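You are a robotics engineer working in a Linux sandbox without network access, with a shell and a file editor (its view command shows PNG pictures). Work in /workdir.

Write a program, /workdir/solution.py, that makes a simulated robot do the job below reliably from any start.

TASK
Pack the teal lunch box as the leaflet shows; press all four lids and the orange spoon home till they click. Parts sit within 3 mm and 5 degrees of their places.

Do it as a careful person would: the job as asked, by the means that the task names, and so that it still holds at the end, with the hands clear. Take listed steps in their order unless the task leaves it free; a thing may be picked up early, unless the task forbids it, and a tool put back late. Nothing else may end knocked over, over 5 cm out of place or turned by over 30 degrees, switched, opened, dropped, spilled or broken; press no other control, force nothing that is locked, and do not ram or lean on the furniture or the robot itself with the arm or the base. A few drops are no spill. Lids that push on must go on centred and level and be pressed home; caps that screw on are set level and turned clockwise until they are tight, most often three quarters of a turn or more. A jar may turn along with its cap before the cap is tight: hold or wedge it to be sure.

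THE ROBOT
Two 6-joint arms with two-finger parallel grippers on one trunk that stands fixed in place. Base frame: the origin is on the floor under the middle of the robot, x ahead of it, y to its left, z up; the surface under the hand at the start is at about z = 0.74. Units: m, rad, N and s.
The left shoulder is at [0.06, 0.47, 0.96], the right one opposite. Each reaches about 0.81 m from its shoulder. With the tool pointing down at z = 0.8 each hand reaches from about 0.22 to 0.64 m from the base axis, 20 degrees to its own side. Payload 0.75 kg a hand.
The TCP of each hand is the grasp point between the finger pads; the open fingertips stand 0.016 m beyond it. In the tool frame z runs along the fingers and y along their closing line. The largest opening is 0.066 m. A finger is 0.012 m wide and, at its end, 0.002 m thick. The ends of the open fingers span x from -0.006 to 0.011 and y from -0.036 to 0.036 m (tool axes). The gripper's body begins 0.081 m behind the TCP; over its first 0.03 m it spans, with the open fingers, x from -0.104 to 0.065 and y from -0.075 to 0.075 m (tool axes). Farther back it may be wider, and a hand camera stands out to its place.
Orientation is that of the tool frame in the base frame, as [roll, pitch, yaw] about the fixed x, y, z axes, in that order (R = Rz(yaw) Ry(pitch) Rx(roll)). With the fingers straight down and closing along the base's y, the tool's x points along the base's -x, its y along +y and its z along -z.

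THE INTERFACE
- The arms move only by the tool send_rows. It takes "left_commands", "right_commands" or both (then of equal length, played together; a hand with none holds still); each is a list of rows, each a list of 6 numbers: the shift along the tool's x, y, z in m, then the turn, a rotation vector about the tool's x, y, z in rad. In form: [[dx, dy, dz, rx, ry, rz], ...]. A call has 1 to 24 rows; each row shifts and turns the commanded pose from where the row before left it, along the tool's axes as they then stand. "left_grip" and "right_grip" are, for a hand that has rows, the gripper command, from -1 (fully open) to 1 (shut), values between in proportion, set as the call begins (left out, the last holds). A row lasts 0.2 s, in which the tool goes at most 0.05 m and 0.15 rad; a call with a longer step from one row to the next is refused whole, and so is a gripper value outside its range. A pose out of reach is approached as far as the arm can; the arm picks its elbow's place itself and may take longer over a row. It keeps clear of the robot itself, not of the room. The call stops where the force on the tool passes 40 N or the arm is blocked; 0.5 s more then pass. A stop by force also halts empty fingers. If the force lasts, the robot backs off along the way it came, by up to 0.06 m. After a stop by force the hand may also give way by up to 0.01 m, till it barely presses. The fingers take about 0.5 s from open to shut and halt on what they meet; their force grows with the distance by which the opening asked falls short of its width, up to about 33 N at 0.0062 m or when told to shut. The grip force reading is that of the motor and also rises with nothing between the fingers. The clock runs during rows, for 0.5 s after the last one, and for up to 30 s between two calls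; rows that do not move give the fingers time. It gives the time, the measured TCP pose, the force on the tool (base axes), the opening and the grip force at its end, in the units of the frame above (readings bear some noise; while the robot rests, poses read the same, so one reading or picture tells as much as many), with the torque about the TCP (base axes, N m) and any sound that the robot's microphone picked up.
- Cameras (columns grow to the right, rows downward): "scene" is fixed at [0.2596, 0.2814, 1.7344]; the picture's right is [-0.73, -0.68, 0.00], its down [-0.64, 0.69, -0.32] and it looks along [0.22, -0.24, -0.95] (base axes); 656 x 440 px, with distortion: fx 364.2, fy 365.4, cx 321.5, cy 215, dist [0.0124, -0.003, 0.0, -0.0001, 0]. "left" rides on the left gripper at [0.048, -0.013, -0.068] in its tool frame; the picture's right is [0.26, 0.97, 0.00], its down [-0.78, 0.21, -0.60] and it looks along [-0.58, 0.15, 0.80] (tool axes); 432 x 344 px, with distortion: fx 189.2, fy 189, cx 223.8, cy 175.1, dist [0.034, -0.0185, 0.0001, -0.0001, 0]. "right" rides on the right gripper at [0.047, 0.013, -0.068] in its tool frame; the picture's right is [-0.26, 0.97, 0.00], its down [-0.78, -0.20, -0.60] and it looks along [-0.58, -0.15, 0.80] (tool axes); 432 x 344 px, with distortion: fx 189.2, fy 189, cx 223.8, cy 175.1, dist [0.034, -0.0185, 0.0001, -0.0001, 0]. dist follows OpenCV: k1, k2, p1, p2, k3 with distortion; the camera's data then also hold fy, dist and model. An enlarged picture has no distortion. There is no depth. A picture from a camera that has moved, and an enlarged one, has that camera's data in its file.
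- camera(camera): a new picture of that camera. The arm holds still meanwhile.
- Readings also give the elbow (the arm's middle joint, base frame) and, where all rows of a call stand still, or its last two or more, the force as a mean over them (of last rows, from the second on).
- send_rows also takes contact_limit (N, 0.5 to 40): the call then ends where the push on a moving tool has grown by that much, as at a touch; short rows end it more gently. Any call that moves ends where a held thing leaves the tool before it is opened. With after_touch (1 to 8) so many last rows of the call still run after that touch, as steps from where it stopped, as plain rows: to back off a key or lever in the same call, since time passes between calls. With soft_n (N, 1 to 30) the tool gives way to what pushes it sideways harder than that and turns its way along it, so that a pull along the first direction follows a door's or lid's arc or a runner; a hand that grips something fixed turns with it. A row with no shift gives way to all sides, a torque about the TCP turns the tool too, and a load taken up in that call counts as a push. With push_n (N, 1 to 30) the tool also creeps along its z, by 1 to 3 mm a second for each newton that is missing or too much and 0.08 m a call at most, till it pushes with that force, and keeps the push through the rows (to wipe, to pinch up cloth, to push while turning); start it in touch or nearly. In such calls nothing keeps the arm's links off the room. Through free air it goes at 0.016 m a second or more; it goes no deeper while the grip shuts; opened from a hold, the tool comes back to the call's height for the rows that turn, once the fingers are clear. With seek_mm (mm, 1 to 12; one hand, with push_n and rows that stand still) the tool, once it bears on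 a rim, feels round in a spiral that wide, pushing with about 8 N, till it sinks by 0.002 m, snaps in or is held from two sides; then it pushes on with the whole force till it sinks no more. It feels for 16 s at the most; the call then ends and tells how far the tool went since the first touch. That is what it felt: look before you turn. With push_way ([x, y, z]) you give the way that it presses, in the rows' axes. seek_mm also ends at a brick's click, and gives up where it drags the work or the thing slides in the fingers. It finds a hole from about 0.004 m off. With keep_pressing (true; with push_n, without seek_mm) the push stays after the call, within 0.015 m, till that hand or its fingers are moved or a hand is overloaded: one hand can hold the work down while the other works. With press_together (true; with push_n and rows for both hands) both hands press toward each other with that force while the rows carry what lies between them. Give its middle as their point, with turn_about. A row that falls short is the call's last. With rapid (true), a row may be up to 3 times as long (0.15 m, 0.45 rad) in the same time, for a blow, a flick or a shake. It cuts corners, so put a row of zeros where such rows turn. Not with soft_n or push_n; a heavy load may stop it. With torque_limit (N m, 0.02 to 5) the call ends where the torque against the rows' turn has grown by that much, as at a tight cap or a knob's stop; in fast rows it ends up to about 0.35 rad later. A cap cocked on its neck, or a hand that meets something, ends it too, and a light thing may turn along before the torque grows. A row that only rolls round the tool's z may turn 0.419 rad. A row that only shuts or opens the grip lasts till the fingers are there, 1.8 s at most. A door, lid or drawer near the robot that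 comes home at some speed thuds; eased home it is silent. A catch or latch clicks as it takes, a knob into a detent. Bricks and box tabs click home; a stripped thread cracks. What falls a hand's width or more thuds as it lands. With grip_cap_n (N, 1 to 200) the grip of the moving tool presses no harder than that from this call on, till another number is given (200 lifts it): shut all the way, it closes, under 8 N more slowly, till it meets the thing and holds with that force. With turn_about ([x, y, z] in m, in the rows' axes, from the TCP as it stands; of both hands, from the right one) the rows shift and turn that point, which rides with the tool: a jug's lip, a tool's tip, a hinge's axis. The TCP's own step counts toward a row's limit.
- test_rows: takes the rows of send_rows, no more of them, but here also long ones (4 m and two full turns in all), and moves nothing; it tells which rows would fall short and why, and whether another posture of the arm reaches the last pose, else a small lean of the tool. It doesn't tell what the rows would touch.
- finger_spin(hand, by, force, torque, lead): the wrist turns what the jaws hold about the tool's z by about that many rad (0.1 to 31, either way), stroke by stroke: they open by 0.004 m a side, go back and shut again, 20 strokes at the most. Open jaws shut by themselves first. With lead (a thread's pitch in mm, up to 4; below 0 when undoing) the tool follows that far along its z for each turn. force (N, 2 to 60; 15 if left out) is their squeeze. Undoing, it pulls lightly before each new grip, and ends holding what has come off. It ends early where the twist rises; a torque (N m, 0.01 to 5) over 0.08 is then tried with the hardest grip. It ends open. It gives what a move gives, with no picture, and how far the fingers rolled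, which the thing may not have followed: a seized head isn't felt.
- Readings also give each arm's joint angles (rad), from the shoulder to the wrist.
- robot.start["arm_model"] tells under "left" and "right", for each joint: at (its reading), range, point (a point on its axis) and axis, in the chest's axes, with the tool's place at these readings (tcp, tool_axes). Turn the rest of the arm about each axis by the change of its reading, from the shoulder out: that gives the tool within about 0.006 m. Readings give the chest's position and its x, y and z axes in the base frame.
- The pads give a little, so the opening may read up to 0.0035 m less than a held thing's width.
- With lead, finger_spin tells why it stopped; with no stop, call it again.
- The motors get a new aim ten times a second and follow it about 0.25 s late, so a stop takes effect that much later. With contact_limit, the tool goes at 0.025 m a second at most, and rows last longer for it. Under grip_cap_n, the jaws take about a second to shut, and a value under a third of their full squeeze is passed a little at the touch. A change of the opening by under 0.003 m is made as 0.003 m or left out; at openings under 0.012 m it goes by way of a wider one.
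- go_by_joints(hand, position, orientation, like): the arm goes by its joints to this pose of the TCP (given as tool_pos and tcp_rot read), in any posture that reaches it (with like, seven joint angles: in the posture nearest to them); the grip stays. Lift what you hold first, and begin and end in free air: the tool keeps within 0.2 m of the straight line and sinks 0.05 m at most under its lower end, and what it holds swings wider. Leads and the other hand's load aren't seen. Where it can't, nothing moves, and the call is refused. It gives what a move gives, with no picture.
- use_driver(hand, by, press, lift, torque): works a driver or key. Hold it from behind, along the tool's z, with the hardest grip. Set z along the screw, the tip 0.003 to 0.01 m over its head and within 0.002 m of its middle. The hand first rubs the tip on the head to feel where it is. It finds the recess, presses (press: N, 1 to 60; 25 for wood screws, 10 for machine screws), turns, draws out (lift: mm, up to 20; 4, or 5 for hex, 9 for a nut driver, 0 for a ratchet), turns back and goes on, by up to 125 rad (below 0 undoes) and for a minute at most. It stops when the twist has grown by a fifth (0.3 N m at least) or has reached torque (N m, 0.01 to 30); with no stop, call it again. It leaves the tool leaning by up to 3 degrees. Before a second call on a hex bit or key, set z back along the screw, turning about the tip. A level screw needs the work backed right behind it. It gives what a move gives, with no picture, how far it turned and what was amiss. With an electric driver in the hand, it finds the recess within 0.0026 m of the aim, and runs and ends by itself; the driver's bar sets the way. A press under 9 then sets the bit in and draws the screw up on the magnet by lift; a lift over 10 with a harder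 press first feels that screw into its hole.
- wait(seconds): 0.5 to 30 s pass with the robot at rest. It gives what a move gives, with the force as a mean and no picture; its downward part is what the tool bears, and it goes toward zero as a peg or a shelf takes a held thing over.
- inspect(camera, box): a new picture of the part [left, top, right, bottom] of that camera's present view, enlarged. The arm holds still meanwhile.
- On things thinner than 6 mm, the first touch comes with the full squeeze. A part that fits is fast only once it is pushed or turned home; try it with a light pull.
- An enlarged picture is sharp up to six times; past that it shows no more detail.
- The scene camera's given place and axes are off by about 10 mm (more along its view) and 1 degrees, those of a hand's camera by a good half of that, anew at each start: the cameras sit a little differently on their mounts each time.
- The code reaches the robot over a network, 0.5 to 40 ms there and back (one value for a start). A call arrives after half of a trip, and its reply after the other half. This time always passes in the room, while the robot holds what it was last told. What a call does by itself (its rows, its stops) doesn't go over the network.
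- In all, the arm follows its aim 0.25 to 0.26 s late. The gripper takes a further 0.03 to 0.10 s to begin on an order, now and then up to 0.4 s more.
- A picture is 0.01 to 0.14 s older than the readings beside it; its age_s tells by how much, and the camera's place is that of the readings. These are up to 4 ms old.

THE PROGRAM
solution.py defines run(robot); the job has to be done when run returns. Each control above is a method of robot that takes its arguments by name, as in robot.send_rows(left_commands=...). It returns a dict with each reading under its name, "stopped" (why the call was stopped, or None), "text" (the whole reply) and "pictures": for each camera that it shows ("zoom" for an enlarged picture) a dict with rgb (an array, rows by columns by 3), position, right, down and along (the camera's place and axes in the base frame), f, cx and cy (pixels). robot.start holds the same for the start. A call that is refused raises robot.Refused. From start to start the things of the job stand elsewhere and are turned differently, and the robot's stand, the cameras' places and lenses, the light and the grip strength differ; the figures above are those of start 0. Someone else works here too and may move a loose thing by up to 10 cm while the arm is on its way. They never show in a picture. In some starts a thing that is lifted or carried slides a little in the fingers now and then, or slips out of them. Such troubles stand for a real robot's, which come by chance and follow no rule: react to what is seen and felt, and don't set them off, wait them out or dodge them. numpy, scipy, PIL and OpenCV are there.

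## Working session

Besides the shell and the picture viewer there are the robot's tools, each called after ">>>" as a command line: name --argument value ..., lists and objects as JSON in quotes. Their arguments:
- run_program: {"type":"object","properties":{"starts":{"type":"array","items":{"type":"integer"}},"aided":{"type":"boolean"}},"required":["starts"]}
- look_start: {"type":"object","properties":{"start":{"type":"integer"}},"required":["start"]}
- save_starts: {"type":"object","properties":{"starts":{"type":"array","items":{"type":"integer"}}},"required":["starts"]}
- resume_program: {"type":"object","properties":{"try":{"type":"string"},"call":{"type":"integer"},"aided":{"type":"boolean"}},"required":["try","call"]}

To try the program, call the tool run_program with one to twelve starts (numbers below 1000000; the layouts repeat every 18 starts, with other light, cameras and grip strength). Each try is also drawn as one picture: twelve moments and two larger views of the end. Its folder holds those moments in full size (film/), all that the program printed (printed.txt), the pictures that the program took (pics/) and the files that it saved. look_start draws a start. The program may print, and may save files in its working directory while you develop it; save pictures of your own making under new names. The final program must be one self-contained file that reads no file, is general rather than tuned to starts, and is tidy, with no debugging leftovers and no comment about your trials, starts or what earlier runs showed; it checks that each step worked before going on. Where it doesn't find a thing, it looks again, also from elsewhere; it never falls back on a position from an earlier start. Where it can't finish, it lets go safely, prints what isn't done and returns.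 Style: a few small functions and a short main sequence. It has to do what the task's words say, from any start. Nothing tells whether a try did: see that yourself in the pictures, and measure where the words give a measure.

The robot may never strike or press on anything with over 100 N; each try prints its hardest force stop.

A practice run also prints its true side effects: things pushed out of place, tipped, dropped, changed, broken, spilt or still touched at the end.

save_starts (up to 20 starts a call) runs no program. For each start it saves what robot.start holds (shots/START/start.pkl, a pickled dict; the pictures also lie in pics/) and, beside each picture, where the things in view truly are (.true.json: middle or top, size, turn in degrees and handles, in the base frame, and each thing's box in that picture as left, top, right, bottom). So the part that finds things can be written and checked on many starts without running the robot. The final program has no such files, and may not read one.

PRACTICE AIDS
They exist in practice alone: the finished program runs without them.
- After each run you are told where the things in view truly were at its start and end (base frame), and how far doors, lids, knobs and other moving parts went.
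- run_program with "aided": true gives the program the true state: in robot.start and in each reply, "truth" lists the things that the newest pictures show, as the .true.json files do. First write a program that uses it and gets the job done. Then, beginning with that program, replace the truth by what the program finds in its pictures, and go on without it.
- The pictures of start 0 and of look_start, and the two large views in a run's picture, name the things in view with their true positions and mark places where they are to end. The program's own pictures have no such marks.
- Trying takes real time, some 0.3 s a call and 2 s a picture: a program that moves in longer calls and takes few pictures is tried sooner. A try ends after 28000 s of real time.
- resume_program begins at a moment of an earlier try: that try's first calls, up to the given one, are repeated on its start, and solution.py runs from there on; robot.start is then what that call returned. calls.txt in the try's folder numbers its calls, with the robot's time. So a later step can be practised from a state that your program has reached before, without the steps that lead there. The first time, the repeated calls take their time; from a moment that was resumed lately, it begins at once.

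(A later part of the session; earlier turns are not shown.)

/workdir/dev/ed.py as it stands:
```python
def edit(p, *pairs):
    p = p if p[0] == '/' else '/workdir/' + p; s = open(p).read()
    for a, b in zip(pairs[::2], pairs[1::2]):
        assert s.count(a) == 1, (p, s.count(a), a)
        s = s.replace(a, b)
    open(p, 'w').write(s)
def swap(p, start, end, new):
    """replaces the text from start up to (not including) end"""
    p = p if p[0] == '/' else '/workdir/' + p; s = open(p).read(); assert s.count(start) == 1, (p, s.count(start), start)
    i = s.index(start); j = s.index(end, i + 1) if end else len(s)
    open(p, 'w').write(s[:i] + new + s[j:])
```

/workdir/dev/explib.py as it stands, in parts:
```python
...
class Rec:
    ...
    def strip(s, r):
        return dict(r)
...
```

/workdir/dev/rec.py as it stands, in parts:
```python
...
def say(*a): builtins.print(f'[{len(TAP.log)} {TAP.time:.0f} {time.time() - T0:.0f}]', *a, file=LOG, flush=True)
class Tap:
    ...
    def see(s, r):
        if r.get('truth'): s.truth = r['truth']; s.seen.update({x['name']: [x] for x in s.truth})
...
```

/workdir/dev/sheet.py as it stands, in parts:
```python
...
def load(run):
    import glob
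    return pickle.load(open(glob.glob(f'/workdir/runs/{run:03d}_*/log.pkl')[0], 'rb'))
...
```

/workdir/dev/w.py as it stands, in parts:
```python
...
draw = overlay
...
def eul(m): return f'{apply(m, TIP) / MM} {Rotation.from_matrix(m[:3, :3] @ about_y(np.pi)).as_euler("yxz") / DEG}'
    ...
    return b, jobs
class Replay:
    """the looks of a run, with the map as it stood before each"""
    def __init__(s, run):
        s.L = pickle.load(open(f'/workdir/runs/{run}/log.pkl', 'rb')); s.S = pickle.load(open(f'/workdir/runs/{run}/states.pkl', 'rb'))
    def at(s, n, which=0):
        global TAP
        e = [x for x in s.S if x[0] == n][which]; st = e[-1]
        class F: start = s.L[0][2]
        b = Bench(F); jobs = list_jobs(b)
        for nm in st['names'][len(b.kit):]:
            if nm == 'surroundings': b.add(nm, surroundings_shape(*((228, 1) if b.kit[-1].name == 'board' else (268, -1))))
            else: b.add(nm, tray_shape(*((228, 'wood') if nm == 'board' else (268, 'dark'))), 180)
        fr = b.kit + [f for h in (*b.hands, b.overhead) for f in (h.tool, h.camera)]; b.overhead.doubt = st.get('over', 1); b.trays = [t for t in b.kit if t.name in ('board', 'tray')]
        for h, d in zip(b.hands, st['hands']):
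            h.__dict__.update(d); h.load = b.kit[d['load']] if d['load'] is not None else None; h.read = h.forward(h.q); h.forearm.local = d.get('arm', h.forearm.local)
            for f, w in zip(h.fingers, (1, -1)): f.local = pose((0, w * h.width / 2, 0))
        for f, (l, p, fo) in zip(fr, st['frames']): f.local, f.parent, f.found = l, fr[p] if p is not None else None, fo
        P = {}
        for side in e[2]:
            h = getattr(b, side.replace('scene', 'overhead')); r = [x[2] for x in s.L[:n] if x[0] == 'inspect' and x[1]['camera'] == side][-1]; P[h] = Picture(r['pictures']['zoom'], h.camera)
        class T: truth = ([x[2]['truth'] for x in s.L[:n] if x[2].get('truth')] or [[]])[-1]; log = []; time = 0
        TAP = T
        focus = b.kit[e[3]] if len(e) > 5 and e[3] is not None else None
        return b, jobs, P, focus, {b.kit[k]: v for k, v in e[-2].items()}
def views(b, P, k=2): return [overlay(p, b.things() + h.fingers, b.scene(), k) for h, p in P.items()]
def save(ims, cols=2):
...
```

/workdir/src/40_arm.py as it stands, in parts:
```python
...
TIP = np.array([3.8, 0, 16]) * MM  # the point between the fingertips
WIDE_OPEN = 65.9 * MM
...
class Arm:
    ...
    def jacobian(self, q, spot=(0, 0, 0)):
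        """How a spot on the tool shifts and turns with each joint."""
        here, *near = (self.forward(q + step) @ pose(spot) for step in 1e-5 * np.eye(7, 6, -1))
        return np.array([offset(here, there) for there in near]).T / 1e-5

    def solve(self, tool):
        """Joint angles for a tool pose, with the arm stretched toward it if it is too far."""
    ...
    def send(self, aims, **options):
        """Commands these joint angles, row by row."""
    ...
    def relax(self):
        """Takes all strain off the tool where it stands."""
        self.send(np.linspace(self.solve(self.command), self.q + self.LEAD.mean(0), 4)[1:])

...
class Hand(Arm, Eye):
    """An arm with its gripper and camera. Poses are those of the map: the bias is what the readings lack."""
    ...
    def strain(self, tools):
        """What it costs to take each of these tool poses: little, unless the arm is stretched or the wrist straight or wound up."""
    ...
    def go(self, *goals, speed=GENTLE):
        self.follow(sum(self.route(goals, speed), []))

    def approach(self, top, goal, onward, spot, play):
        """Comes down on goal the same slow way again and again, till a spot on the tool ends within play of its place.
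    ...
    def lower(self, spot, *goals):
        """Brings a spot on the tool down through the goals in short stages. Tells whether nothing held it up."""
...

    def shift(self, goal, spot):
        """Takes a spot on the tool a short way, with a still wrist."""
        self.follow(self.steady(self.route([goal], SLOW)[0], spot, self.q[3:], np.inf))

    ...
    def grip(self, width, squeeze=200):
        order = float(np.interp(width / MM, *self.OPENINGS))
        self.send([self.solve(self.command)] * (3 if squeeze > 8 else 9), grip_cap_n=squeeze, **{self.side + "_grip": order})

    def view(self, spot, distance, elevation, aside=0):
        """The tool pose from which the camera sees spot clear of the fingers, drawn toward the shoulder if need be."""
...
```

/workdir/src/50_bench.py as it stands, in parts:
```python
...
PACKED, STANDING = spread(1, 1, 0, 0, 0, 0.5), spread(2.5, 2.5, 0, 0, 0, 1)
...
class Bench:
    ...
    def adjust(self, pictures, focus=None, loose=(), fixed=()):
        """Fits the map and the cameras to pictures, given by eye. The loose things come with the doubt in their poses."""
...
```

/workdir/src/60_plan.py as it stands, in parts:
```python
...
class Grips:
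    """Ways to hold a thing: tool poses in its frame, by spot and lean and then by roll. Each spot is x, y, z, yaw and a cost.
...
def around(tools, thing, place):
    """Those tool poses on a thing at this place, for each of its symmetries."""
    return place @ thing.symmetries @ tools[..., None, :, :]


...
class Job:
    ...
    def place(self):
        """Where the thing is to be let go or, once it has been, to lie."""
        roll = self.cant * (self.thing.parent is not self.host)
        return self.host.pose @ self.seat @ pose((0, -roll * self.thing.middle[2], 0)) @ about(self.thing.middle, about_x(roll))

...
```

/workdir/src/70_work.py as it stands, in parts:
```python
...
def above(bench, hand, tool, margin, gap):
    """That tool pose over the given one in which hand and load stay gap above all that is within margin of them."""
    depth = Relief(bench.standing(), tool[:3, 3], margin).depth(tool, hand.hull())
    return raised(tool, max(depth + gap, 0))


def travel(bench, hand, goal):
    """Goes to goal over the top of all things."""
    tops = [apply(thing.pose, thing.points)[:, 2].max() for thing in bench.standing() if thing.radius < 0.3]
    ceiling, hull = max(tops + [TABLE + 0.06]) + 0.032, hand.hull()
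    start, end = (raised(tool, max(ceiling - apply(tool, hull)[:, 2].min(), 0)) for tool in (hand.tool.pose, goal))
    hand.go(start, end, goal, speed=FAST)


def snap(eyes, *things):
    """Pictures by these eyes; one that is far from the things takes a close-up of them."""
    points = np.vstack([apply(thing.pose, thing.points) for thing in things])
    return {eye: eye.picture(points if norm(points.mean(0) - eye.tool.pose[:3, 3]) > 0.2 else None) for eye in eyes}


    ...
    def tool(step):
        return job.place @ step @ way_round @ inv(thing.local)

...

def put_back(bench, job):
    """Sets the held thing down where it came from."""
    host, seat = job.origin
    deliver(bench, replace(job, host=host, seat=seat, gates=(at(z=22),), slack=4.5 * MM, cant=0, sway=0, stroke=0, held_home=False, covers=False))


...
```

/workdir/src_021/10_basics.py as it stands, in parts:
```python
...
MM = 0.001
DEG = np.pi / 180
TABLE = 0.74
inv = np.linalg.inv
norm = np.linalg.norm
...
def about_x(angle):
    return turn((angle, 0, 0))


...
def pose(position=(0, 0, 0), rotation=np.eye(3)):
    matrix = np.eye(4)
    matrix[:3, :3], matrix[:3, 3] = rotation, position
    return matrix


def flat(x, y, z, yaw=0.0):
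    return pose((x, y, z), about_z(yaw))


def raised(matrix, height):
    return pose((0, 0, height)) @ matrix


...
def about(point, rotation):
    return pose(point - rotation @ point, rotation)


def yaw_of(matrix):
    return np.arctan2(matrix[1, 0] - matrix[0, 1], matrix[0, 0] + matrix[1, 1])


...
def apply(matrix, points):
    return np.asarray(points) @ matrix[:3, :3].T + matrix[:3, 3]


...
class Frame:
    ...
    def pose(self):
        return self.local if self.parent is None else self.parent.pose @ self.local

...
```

```bash
cd /workdir; ./p <<'EOF'
from ed import *
edit('src/40_arm.py','''    def shift(self, goal, spot):
''','''    def draw(self, spot, shift, force):
        """Draws a spot on the tool a short way sideways, while it bears down on something with this force."""
        slopes = self.jacobian(self.q, spot)[:3]
        give, goal = slopes.T / self.STIFFNESS[:, None], apply(self.read, spot) + shift
        way = self.q + np.r_[np.linalg.solve(slopes[:, :3], shift), 0, 0, 0]
        lead = np.where(np.abs(way - self.q) > 0.001, np.where(way > self.q, self.lead[1], self.lead[0]), self.LEAD.mean(0))
        push = np.array([0, 0, -force])
        self.send(np.linspace(self.solve(self.command), way + lead + give @ push, 5)[1:])
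        for _ in range(16):
            miss = goal - apply(self.read, spot)
            if miss @ shift < 0.4 * MM * norm(shift):
                break
            push = push + 0.6 * np.linalg.solve(slopes @ give, np.minimum(miss, (1, 1, 0)))
            self.send([way + lead + give @ np.clip(push, (-3, -3, -force - 1.5), 3)])
        self.relax()

    def shift(self, goal, spot):
''')
edit('src/70_work.py','''def put_back(''','''def drag(bench, job):
    """Sets the half-open fingertips astride a roll that lies a little beside its place, and draws it there."""
    hand, thing = job.hand, job.thing
    roll = job.place[:3, :3] @ about_x(job.cant) @ job.place[:3, :3].T
    tools = about(apply(thing.pose, thing.middle), roll) @ around(SADDLE.held[:, 0], thing, thing.pose)
    costs = SADDLE.costs + hand.strain(tools) - 0.3 * tools[..., :3, 0] @ hand.tool.pose[:3, 0]
    saddle = tools[np.unravel_index(costs.argmin(), costs.shape)]
    hand.grip(SADDLE.width)
    hand.go(above(bench, hand, hand.tool.pose, 10 * MM, 20 * MM), raised(saddle, 45 * MM))
    hand.approach(raised(saddle, 22 * MM), raised(saddle, 10 * MM), saddle, TIP, 1.2 * MM)
    hand.lower(TIP, raised(saddle, -3 * MM))
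    drift = (apply(hand.tool.pose, TIP) - apply(saddle, TIP)) @ thing.pose[:3, 1] * thing.pose[:3, 1]
    hand.draw(TIP, ((job.place - thing.pose)[:3, 3] - drift) * (1, 1, 0), 2)
    thing.local = flat(*job.seat[:3, 3], yaw_of(thing.local))
    hand.shift(raised(hand.tool.pose, 14 * MM), TIP)
    hand.go(above(bench, hand, hand.tool.pose, 10 * MM, 20 * MM))


def put_back(''')
open('/workdir/src/60_plan.py','a').write('SADDLE = Grips(24, [(0, 0, 32, 0, 0)])\n')
s=open('/workdir/dev/w.py').read(); i=s.index('class Replay:'); j=s.index('def views(')
open('/workdir/dev/rs.py','w').write('\n\n'+s[i:j].replace('        global TAP\n','').replace('        TAP = T\n','')+'''def resumed(R, run, n):
    """the bench of an earlier run at its look n, on the live robot"""
    Q = Replay(run); b, jobs, P, focus, loose = Q.at(n); b.robot.robot = R; R.log += [('pad', {}, {}, None)] * (n - len(R.log)); R.log[0] = Q.L[0]
    for e in Q.L[n - 3:n]: R.see(e[2])
    b.adjust(P, focus, loose); del Q
    return b, jobs
''')
EOF
grep -E "END foil" runs/020_start7/log.txt runs/020_start9/log.txt runs/020_start3/log.txt | cut -c1-150; sed -n '314,322p' runs/020_start7/calls.txt | cut -c1-120; tail -3 runs/020_start7/calls.txt | cut -c1-100; tail -1 runs/020_start7/log.txt
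```

```text
runs/020_start7/log.txt:[265 467 597] END foil burrito [0.98 0.   0.  ] done true [-51.92 -54.36  -7.  ] yaw 0 tilt [2, 2] map-true [-0.6   0.76  0.4 
runs/020_start7/log.txt:[319 558 707] END foil burrito [1.87 0.   0.  ] done true [-52.77 -13.26  -7.  ] yaw 0 tilt [2, 2] map-true [-0.17  0.64  0.4 
runs/020_start9/log.txt:[219 364 534] END foil burrito [1.39 0.   0.  ] done true [-53.25 -53.86  -7.  ] yaw -179 tilt [2, 2] map-true [0.59 0.69 0.4 
runs/020_start9/log.txt:[257 429 609] END foil burrito [1.51 0.   0.  ] done true [-51.41 -12.71  -7.  ] yaw -0 tilt [2, 2] map-true [-0.49  1.18  0.4
runs/020_start3/log.txt:[256 459 596] END foil burrito [0.97 0.   0.  ] done true [-53.   -55.44  -7.  ] yaw 1 tilt [2, 2] map-true [0.45 0.62 0.4 ]
runs/020_start3/log.txt:[316 565 730] END foil burrito [0.67 0.   0.  ] done true [-52.99 -12.33  -7.  ] yaw 0 tilt [2, 2] map-true [-0.02  0.89  0.4 
314 554.6 s send_rows
315 556.5 s send_rows
316 557.8 s send_rows
317 557.9 s inspect
318 557.9 s inspect
319 560.6 s send_rows
320 564.8 s send_rows
321 564.8 s inspect
322 567.2 s send_rows
477 856.8 s inspect
478 856.8 s inspect
479 856.8 s inspect
[480 856 1063] cpu 97.077219419
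```

```bash
cd /workdir; cat > dev/e16b.py <<'EOF'


def truth_of(b, thing):
    T = TAP.truth; box = TAP.seen['teal lunch box'][0]; B = inv(flat(*box['centre'][:2], TABLE, box['yaw'] * DEG)); m = apply(inv(b.box.pose) @ thing.pose, (0, 0, 0.018))
    x = min((x for x in T if x['name'] == thing.name), key=lambda x: norm(apply(B, x['centre']) - m)); t = apply(B, x['centre'])
    return t[:2] / MM, (m - t)[:2] / MM, x['tilt']
def main(R):
    b, jobs = resumed(R, RUN, N); rng = np.random.default_rng(SEED); pair = jobs[9:11]; hand = b.left; R.tag = 'drag'; R.limit = 1e5
    seats = [j.seat for j in pair]; dr = Hand.draw
    def dr2(h, spot, shift, force):
        n = len(R.log); a = apply(h.read, spot); dr(h, spot, shift, force); A = b.box.pose[:3, :3]
        say('DRAW', shift @ A / MM, '->', (apply(h.read, spot) - a) @ A / MM, 'calls', len(R.log) - n)
    Hand.draw = dr2
    def looks():
        out = []
        for k, v in enumerate((None, (0.2, 88, 0), (0.27, 88, 60))):
            if v: travel(b, hand, hand.view(apply(b.box.pose, (-0.053, -0.032, 0.03)), *v))
            hand.grip(WIDE_OPEN); M = b.adjust(snap(b.hands if k == 0 else [hand], b.box), b.box, {j.thing: STANDING for j in pair})
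            out.append(' '.join(f'{truth_of(b, j.thing)[1]} {M[j.thing].share:.2f}' for j in pair))
        say('SEEN', *[truth_of(b, j.thing)[::2] for j in pair], '|', ' | '.join(out))
    looks()
    for k in range(8):
        job = pair[k % 2]; d = rng.uniform((-3, -2.5), (3, 2.5 - 1.2 * (k % 2))) * (k // 2 % 2 == 0); job.seat = at(*d) @ seats[k % 2]; before = truth_of(b, job.thing)[0]; want = (job.seat - job.thing.local)[:2, 3] / MM
        try: drag(b, job)
        except Trouble as t: say('TROUBLE', t)
        say('DRAGGED', k % 2, 'want', want, 'got', truth_of(b, job.thing)[0] - before); looks()
RUN, N, SEED = '020_start7', 319, 0
EOF
cat dev/rs.py dev/e16b.py > dev/e16.py; ./mk dev/e16.py; cat mk
```

```text
#!/bin/bash
# mk dev/x.py : solution.py = sources + recorder + experiment
cd /workdir; cat src/*.py dev/rec.py "$@" > solution.py; python3 -m py_compile solution.py
```

>>> resume_program --try "020_start7" --call 318 --aided true

```text
start 7: the program ran to its end; ended at 975 s after 216 calls; force stops 0; side effects: none; picture: runs/023_start7/film.png
truly, at the start (base frame, m): teal lunch box middle [0.47, -0.015, 0.769], turned 19.0 degrees; long divider middle [0.524, -0.283, 0.767], turned -87.0 degrees; short divider middle [0.578, -0.221, 0.767], turned -87.0 degrees; short divider middle [0.583, -0.341, 0.767], turned -87.0 degrees; green guacamole pot middle [0.573, 0.176, 0.764], turned 5.0 degrees; red salsa pot middle [0.561, 0.328, 0.764], turned 5.0 degrees; yellow queso pot middle [0.567, 0.252, 0.764], turned 5.0 degrees; foil burrito middle [0.394, 0.283, 0.762], turned -85.0 degrees; foil burrito middle [0.319, 0.277, 0.762], turned -85.0 degrees; blue ice pack middle [0.308, 0.171, 0.766], turned -32.0 degrees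; mandarin middle [0.405, 0.171, 0.762], turned 5.0 degrees; green pot lid middle [0.484, 0.245, 0.749], turned 5.0 degrees; red pot lid middle [0.49, 0.17, 0.749], turned 5.0 degrees; yellow pot lid middle [0.478, 0.321, 0.749], turned 5.0 degrees; lunch box lid middle [0.361, -0.291, 0.757], turned -87.0 degrees; orange spoon middle [0.48, -0.285, 0.749], turned -87.0 degrees
truly, at the end (base frame, m): teal lunch box middle [0.395, 0.029, 0.769], turned 3.0 degrees; long divider middle [0.394, 0.039, 0.767], turned 3.0 degrees; short divider middle [0.434, -0.001, 0.767], turned -87.0 degrees; short divider middle [0.402, -0.003, 0.767], turned -87.0 degrees; green guacamole pot middle [0.573, 0.176, 0.764], turned 5.0 degrees; red salsa pot middle [0.561, 0.328, 0.764], turned 5.0 degrees; yellow queso pot middle [0.567, 0.252, 0.764], turned 5.0 degrees; foil burrito middle [0.343, 0.014, 0.762], turned 3.0 degrees; foil burrito middle [0.346, -0.03, 0.762], turned 3.0 degrees; blue ice pack middle [0.308, 0.171, 0.766], turned -32.0 degrees; mandarin middle [0.405, 0.171, 0.762], turned 5.0 degrees; green pot lid middle [0.484, 0.245, 0.749], turned 5.0 degrees; red pot lid middle [0.49, 0.17, 0.749], turned 5.0 degrees; yellow pot lid middle [0.478, 0.321, 0.749], turned 5.0 degrees; lunch box lid middle [0.365, -0.29, 0.757], turned -87.0 degrees; orange spoon middle [0.483, -0.285, 0.749], turned -87.0 degrees
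```

```bash
cd /workdir; grep -E "DRAW|DRAGGED|SEEN|TROUBLE|Trace|Error|lower" runs/023_start7/log.txt | sed 's/  */ /g; s/array//g; s/\[ /[/g; s/ \]/]/g' | cut -c1-260
```

```text
[329 576 608] SEEN (([-51.97, -55.36]), 2) (([-52.77, -13.26]), 2) | [-1.05 0.01] 0.52 [-0.25 0.57] 0.56 | [-0.53 0.51] 0.90 [0.35 0.45] 0.52 | [-0.54 0.68] 0.92 [-0.22 0.4] 0.61
[338 601 630] lower False [1.2 -3.62 12.53 -0.7 -0.33 0.5]
[341 604 634] DRAW [0.17 3.29 0.] -> [3.39 3.38 0.42] calls 3
[343 608 639] DRAGGED 0 want [0.13 -0.37] got [0.1 2.]
[353 622 663] SEEN (([-51.86, -53.36]), 2) (([-52.71, -12.26]), 2) | [-0.65 -1.04] 0.59 [-0.03 -0.49] 0.62 | [-0.5 -1.] 0.90 [0.07 -0.53] 0.55 | [-0.47 -0.76] 0.92 [-0.29 -0.68] 0.61
[365 656 707] lower True [-0.21 -0.55 2.78 0.04 -0.17 0.4]
[371 662 716] DRAW [-3.03 0.52 0.] -> [-0.47 0.05 2.24] calls 6
[373 665 719] DRAGGED 1 want [-3.03 -0.02] got [0.05 1.]
[382 678 735] SEEN (([-51.86, -53.36]), 2) (([-52.66, -11.26]), 2) | [1.17 -1.26] 0.44 [-0.52 -2.29] 0.44 | [-0.4 -0.73] 0.90 [-0.07 -0.72] 0.52 | [-0.43 -0.6] 0.92 [0.27 -1.37] 0.61
[395 712 763] lower True [1.81 -0.71 3.14 0.24 -0.16 -0.68]
[398 715 768] DRAW [-0.9 0.86 0.] -> [0.62 2.37 0.86] calls 3
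[400 719 773] DRAGGED 0 want [-0.91 0.06] got [-0.1 -2.]
[409 732 790] SEEN (([-51.97, -55.36]), 2) (([-52.66, -11.26]), 2) | [-0.04 -0.41] 0.60 [0.11 0.16] 0.54 | [-0.27 0.52] 0.88 [0. -0.52] 0.54 | [-0.37 0.06] 0.92 [0.14 -1.27] 0.61
[419 758 811] lower True [-0.28 -1.71 4.25 -0.55 0.01 0.47]
[423 762 816] DRAW [-0.68 3.93 0.] -> [1.06 2.75 2.22] calls 4
[425 766 818] DRAGGED 1 want [-0.68 2.23] got [0. 0.]
[434 779 831] SEEN (([-51.97, -55.36]), 2) (([-52.66, -11.26]), 2) | [-0.56 -0.76] 0.50 [0.3 -0.03] 0.38 | [-0.36 0.25] 0.90 [0.04 -0.62] 0.55 | [-0.33 0.03] 0.92 [0.21 -1.13] 0.62
[443 804 845] lower False [0.93 -1.9 6.28 -0.34 -0.09 -0.26]
[445 806 848] DRAW [-0.62 5.54 0.] -> [1.41 6.48 -0.92] calls 2
[447 809 850] DRAGGED 0 want [-0.64 3.61] got [-1. 0.05]
[456 822 863] SEEN (([-52.97, -55.3]), 2) (([-53.66, -11.21]), 2) | [1.02 -0.91] 0.62 [2.06 0.1] 0.48 | [0.86 -0.04] 0.88 [1.04 -0.67] 0.54 | [0.83 -0.47] 0.88 [1.14 -1.31] 0.62
[465 847 883] lower True [0.28 -2.38 4.38 -0.31 -0.1 0.45]
[470 852 889] DRAW [1.23 2.12 0.] -> [2.56 1.7 2.86] calls 5
[472 856 892] DRAGGED 1 want [1.22 -0.27] got [1. -0.05]
[481 869 911] SEEN (([-52.97, -55.3]), 2) (([-52.66, -11.26]), 2) | [0.53 -1.18] 0.52 [0.08 -0.47] 0.45 | [0.75 -0.29] 0.90 [0.24 -0.84] 0.53 | [1.01 -0.41] 0.90 [0.28 -0.8] 0.62
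[490 893 938] lower True [0.22 -0.9 2.84 0.34 0.02 -0.37]
[494 897 945] DRAW [-1.23 2.72 0.] -> [0.03 3.02 0.51] calls 4
[496 901 950] DRAGGED 0 want [-1.24 1.81] got [0.95 -1.05]
[506 916 972] SEEN (([-52.02, -56.35]), 2) (([-52.66, -11.26]), 2) | [-0.03 -0.34] 0.59 [0.99 0.03] 0.49 | [-0.08 0.48] 0.88 [0.27 -0.78] 0.59 | [0.04 -0.11] 0.92 [0.56 -1.46] 0.61
[520 952 1013] lower True [-0.76 -2.85 4.43 -0.38 0.05 0.43]
[523 956 1019] DRAW [-1.08 5.23 0.] -> [0.68 6. 0.85] calls 3
[525 960 1024] DRAGGED 1 want [-1.1 2.42] got [-0.05 -1.]
[535 974 1047] SEEN (([-52.02, -56.35]), 2) (([-52.71, -12.26]), 2) | [-0.44 -0.52] 0.56 [0.44 0.77] 0.39 | [-0.03 0.46] 0.90 [0.37 0.13] 0.55 | [0.06 0.02] 0.90 [0.67 -0.49] 0.60
```

```bash
cd /workdir; sed -n '/^\[329/,/^\[343/p' runs/023_start7/log.txt | grep -v "look\|SEEN" | cut -c1-170;  sed -n '/^\[409/,/^\[425/p' runs/023_start7/log.txt | grep -v "look\|SEEN"| cut -c1-170; ./p <<'EOF'
from w import *
L=pickle.load(open('/workdir/runs/023_start7/log.pkl','rb'))
for lo,hi in ((331,344),(412,426),(483,497)):
  for i in range(lo,hi):
    nm,kw,r,_=L[i]
    if nm!='send_rows': continue
    T=pose(r['left_tool_pos'], Rotation.from_euler('xyz', r['left_tcp_rot']).as_matrix())
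    print(i+1,len(kw['left_commands']),eul(T),'F',r['left_force'],round(r['left_grip_width']/MM,1),[(x['centre'],x['tilt']) for x in r['truth'] if 'burr' in x['name']][(lo==412):][:1])
  print()
EOF
./show 023_start7 2 324l 329l
```

```text
[330 577 609]   grip l 24.0 -> 23.9 0.0
[335 595 624]   swoop 3 [ 1.88 -2.7   2.22 -1.14 -0.96 -0.47] dq [-0.12 -6.93 -9.71]
[337 600 628]   swoop 2 [ 0.7  -1.63  0.49 -0.67 -0.45  0.59] dq [-3.59 -1.18 13.79]
[338 601 630]   lower False [ 1.2  -3.62 12.53 -0.7  -0.33  0.5 ]
[341 604 634] DRAW [0.17 3.29 0.  ] -> [3.39 3.38 0.42] calls 3
[343 608 639] DRAGGED 0 want [ 0.13 -0.37] got [0.1 2. ]
[410 734 791]   grip l 24.0 -> 24.2 0.1
[416 752 806]   swoop 3 [ 0.61 -1.17  0.51 -1.02 -0.24  0.58] dq [ 4.49 -2.01  7.13]
[417 756 809]   swoop 1 [-0.04 -0.25 -0.98 -0.89 -0.14  0.58] dq [ 4.86 -3.99  7.32]
[419 758 811]   lower True [-0.28 -1.71  4.25 -0.55  0.01  0.47]
[423 762 816] DRAW [-0.68  3.93  0.  ] -> [1.06 2.75 2.22] calls 4
[425 766 818] DRAGGED 1 want [-0.68  2.23] got [0. 0.]
332 23 [339.26 -32.07 817.49] [  2.21 -16.18   3.4 ] F [1.5, -0.1, 0.7] 23.9 [([0.342, 0.014, 0.762], 2)]
333 8 [339.79 -31.98 794.5 ] [  0.9  -17.51   2.77] F [2.5, -4.8, -1.4] 23.9 [([0.342, 0.014, 0.762], 2)]
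334 5 [337.81 -32.35 794.21] [  1.02 -17.51   2.29] F [2.5, -3.9, -1.5] 23.9 [([0.342, 0.014, 0.762], 2)]
335 13 [339.33 -32.38 785.21] [  1.26 -17.28   2.13] F [-2.0, 4.3, -0.1] 23.9 [([0.342, 0.014, 0.762], 2)]
336 7 [337.9  -30.4  794.52] [  1.26 -17.51   2.99] F [2.3, -3.1, -1.2] 23.9 [([0.342, 0.014, 0.762], 2)]
337 13 [338.08 -31.15 783.71] [  1.8  -16.87   3.42] F [-2.1, 4.7, 1.4] 24.0 [([0.342, 0.014, 0.762], 2)]
338 2 [338.67 -33.46 782.41] [  1.86 -16.87   3.44] F [-3.6, 6.3, 7.3] 24.2 [([0.342, 0.014, 0.762], 2)]
339 4 [339.09 -30.88 781.96] [  1.67 -16.3    3.14] F [1.7, -3.2, 0.5] 24.0 [([0.342, 0.014, 0.762], 2)]
340 1 [339.56 -29.08 781.36] [  1.79 -16.24   3.29] F [1.9, -3.0, -0.4] 24.0 [([0.342, 0.014, 0.762], 2)]
341 3 [341.8  -29.79 783.03] [  1.25 -16.3    3.14] F [-2.2, 3.4, 0.6] 23.9 [([0.342, 0.014, 0.762], 2)]
342 7 [342.76 -31.95 795.87] [  0.72 -17.28   3.11] F [2.3, -4.2, -0.6] 23.9 [([0.342, 0.014, 0.762], 2)]
343 7 [345.12 -27.91 807.83] [ -0.12 -16.19   2.35] F [-0.1, 0.7, -1.4] 23.9 [([0.342, 0.014, 0.762], 2)]
344 3 [345.61 -28.13 808.93] [ -0.   -16.19   2.67] F [0.1, 0.0, -1.5] 66.0 [([0.342, 0.014, 0.762], 2)]

413 5 [340.25   8.8  817.96] [-10.25   5.73   2.21] F [-2.6, 5.1, 0.4] 24.2 [([0.345, -0.029, 0.762], 2)]
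414 5 [336.36   6.45 795.2 ] [-10.91   3.41   2.24] F [2.4, -5.5, -1.0] 24.2 [([0.345, -0.029, 0.762], 2)]
415 4 [335.42   7.48 794.31] [-10.1    3.25   2.9 ] F [1.5, -3.8, -1.9] 24.2 [([0.345, -0.029, 0.762], 2)]
416 13 [337.16   6.44 784.32] [-9.93  3.81  3.17] F [-1.4, 4.3, 0.1] 24.2 [([0.345, -0.029, 0.762], 2)]
417 16 [336.42   7.37 782.72] [-9.82  3.93  3.18] F [-2.2, 5.1, 0.8] 24.2 [([0.345, -0.029, 0.762], 2)]
418 2 [335.87   7.91 775.74] [-9.65  4.44  3.08] F [-2.2, 3.6, 1.2] 24.2 [([0.345, -0.029, 0.762], 2)]
419 1 [336.07   5.88 774.94] [-9.65  4.33  3.06] F [-2.8, 5.8, 5.7] 24.5 [([0.345, -0.029, 0.762], 2)]
420 4 [335.93   8.22 774.85] [-9.55  4.84  3.2 ] F [2.1, -3.8, 1.1] 24.4 [([0.345, -0.029, 0.762], 2)]
421 1 [335.63   9.22 774.95] [-9.55  4.84  3.2 ] F [2.6, -5.0, -0.1] 24.4 [([0.345, -0.029, 0.762], 2)]
422 1 [335.43   9.59 774.95] [-9.54  4.72  3.12] F [2.4, -4.6, 1.3] 24.4 [([0.345, -0.029, 0.762], 2)]
423 3 [337.12   8.79 777.24] [-9.83  4.72  3.09] F [-2.1, 4.1, 1.5] 24.2 [([0.345, -0.029, 0.762], 2)]
424 7 [337.84   7.02 788.61] [-10.22   3.76   3.17] F [2.7, -4.7, -0.5] 24.2 [([0.345, -0.029, 0.762], 2)]
425 6 [336.5    8.32 796.43] [-10.11   4.43   3.17] F [0.8, -0.5, -1.2] 24.2 [([0.345, -0.029, 0.762], 2)]
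426 3 [335.75   6.95 798.23] [-9.94  4.21  3.18] F [0.2, 0.5, -0.9] 66.0 [([0.345, -0.029, 0.762], 2)]

484 21 [349.51 -32.35 824.93] [ -0.66 -16.59   2.83] F [0.8, -1.4, 0.7] 24.0 [([0.343, 0.015, 0.762], 2)]
485 6 [342.93 -32.95 801.42] [ -0.6  -17.68   3.  ] F [2.3, -5.3, -1.3] 24.0 [([0.343, 0.015, 0.762], 2)]
486 13 [342.85 -33.16 792.54] [ -0.3  -17.68   3.04] F [-1.4, 2.7, 0.5] 24.0 [([0.343, 0.015, 0.762], 2)]
487 10 [340.33 -30.41 797.62] [  0.12 -17.11   3.11] F [-1.7, 3.9, 0.5] 24.0 [([0.343, 0.015, 0.762], 2)]
488 16 [342.09 -31.84 788.5 ] [  0.24 -16.88   3.08] F [-1.6, 4.4, -0.1] 24.0 [([0.343, 0.015, 0.762], 2)]
489 2 [341.94 -31.42 781.68] [  0.42 -16.42   3.13] F [-3.1, 5.0, 1.2] 24.1 [([0.343, 0.015, 0.762], 2)]
490 1 [342.8  -32.35 778.96] [  0.54 -16.13   3.16] F [-3.2, 7.2, 5.9] 24.2 [([0.343, 0.015, 0.762], 2)]
491 4 [342.57 -30.84 779.22] [  0.18 -15.79   2.83] F [2.2, -3.4, 1.3] 24.1 [([0.343, 0.015, 0.762], 2)]
492 1 [342.47 -30.34 779.22] [  0.18 -15.79   2.83] F [2.9, -4.5, 0.9] 24.1 [([0.343, 0.015, 0.762], 2)]
493 1 [342.25 -28.86 779.3 ] [  0.24 -15.5    2.79] F [3.1, -1.2, 1.0] 24.2 [([0.343, 0.015, 0.762], 2)]
494 3 [342.59 -29.27 779.69] [  0.12 -15.5    2.93] F [-1.6, 1.7, 0.7] 24.1 [([0.343, 0.015, 0.762], 2)]
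495 7 [343.92 -29.76 792.9 ] [ -0.78 -16.3    2.57] F [2.6, -4.3, -2.0] 24.0 [([0.343, 0.015, 0.762], 2)]
496 7 [342.67 -29.93 804.02] [ -0.24 -16.19   2.6 ] F [-1.1, 0.0, -1.1] 24.0 [([0.343, 0.015, 0.762], 2)]
497 3 [342.74 -30.99 806.55] [ -0.12 -16.42   2.58] F [-1.0, 0.1, -1.5] 66.0 [([0.343, 0.015, 0.762], 2)]
[ WARN:0@0.013] global loadsave.cpp:275 findDecoder imread_('runs/023_start7/v0324l.jpg'): can't open/read file: check file path/integrity
Traceback (most recent call last):
  File "<stdin>", line 7, in <module>
cv2.error: OpenCV(4.12.0) /io/opencv/modules/imgproc/src/resize.cpp:4208: error: (-215:Assertion failed) !ssize.empty() in function 'resize'
```

```bash
cd /workdir; python3 - <<'EOF'
import glob,re
for f in sorted(glob.glob('runs/01[3589]*/log.txt')):
    cur=None; g=None; low=''
    for l in open(f):
        if 'fetch ' in l: cur='foil' in l
        if cur and 'choose_grip ->' in l: g=re.sub(r'\s+',' ',l.split('->')[1].split('cpu')[0].split("', '")[0])
        if cur and 'lower' in l: low=re.sub(r'\s+',' ',l.split('lower')[1].strip())[:26]
        if cur and 'grip l 0.0' in l: print(f[5:16],g,low,l.split('->')[1].strip()); cur=False
EOF
```

```text
013_start5/  [ 0. 0. 16.] [-12. -24. -0.]  True [-0.25 0.3 0.71 0.01  37.4 4.9
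013_start5/  [ 0. 0. 15.] [-0. 0. -0.]  True [ 0.46 -1.51 0.05 -0. 34.9 4.4
015_start5/  [15. 0. 15.] [-0. 24. -0.]  True [ 1.01 -1.39 0.27 0.1 38.2 3.7
015_start5/  [15. 0. 15.] [-0. 24. -0.]  True [ 0.29 0.03 0.54 -0.1 37.4 4.6
018_start5/  ('[ 0. 0. 16.] [-12. 0. -0.] True [ 1.65 -1.14 0.73 -0. 34.6 6.0
018_start5/  ('[ 0. 0. 16.] [-12. 0. -0.] True [ 0.7 -0.53 0.21 0.21 34.6 5.2
018_start5/  ('[ 0. 0. 16.] [-12. 0. -0.] True [ 1.27 -1.52 0.86 0.3 34.9 4.5
018_start5/  ('[ 0. 0. 16.] [-12. 0. -0.] True [ 1.06 -1.01 0.56 0.2 34.6 5.1
018_start5/  ('[ 0. 0. 16.] [-12. 0. -0.] True [ 2.04 -0.39 1.43 0.0 34.6 5.4
018_start5/  ('[ 0. 0. 16.] [-12. -16. -0.] True [-0.45 0.42 -0.29 -0. 34.6 6.3
018_start7/  ('[ 0. 0. 15.] [-0. 0. -0.] True [-1.97 2.29 3.09 -0.1 34.6 6.1
019_start13  ('[-0. 0. 17.] [ -0. -24. -0.] True [ 0.19 -0.38 -0.32 -0 36.7 5.3
019_start13  ('[ 0. 0. 17.] [-0. 20. 0.] True [ 1.31 -0.89 1.14 -1. 36.1 4.9
019_start13  ('[-0.48 -3.68 25.66] [-1.91 20.29 -0.31] True [ 1.03 0.32 0.71 -0.1 23.0 3.9
019_start13  ('[-0.5 -3.81 25.65] [-1.91 20.3 -0.46] True [ 1.48 -0.34 0.83 -0. 17.4 3.9
019_start13  ('[-0.48 -2.93 25.66] [-1.91 20.3 -0.57] True [ 0.54 -0.54 0.24 0.1 26.6 4.3
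019_start13  ('[-0.49 -3.09 25.66] [-1.91 20.3 -0.51] True [ 0.27 -0.78 0.33 0.0 0.0 25.5
019_start13  ('[-0.48 -2.9 25.04] [-1.91 20.3 -0.42] True [ 0.67 -0.3 -0.32 -0. 19.0 4.1
019_start13  ('[-0.5 -3.5 24.92] [-1.91 20.3 -0.54] True [ 0.48 -1.13 2.24 -0. 26.9 4.5
019_start13  ('[-0.48 -2.78 24.93] [-1.91 20.3 -0.44] True [ 1.43 0.39 0.37 0.13 23.0 5.0
019_start13  ('[-0.5 -3.61 24.06] [-1.91 20.3 -0.5 ] True [ 1.52 -1.31 1.64 -0. 29.7 5.2
019_start4/  ('[ 0. 0. 17.] [ -0. -24. -0.] True [-0.46 -0.14 0.68 0.1 37.1 4.7
019_start4/  ('[ 0. -0. 17.] [-0. 20. 0.] True [-0.76 -1.81 3.67 -0. 36.4 4.8
019_start5/  ('[ 0. 0. 17.] [-0. 24. -0.] True [ 0.31 0.08 0.1 0.33  37.1 6.3
019_start5/  ('[ 0. 0. 17.] [-0. 16. -0.] True [ 1.11 -0.57 2. -0.35 35.3 5.7
019_start5/  ('[ 0.09 3.31 28.65] [-11.75 -23.27 -0.33] True [-0.45 0.15 0.53 -0.1 0.0 25.4
019_start5/  ('[ 0.1 3.4 28.65] [-11.74 -23.27 -0.54] True [-0.72 0.2 0.77 -0.14 0.0 1.3
019_start5/  ('[ 0.06 2.49 28.64] [-11.75 -23.27 0.27] True [ 0.92 -0.23 1.1 -0.4 23.8 4.4
019_start5/  ('[ 0.06 3.08 28.65] [-11.75 -23.27 0.1 ] True [ 0.7 -0.01 0.34 -0.4 29.9 6.0
019_start7/  ('[-0. 0. 17.] [ -0. -24. -0.] True [ 1.62 1.25 0.94 -0.0 36.4 5.8
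019_start7/  ('[-0.1 -1.99 14.98] [ -0.61 -23.27 1.19] True [ 2.2 0.78 1.28 -0.09 36.8 3.9
019_start7/  ('[-0. 0. 18.] [-12. 20. -0.] True [-2.08 3.41 -3.82 -4. 36.2 6.1
```

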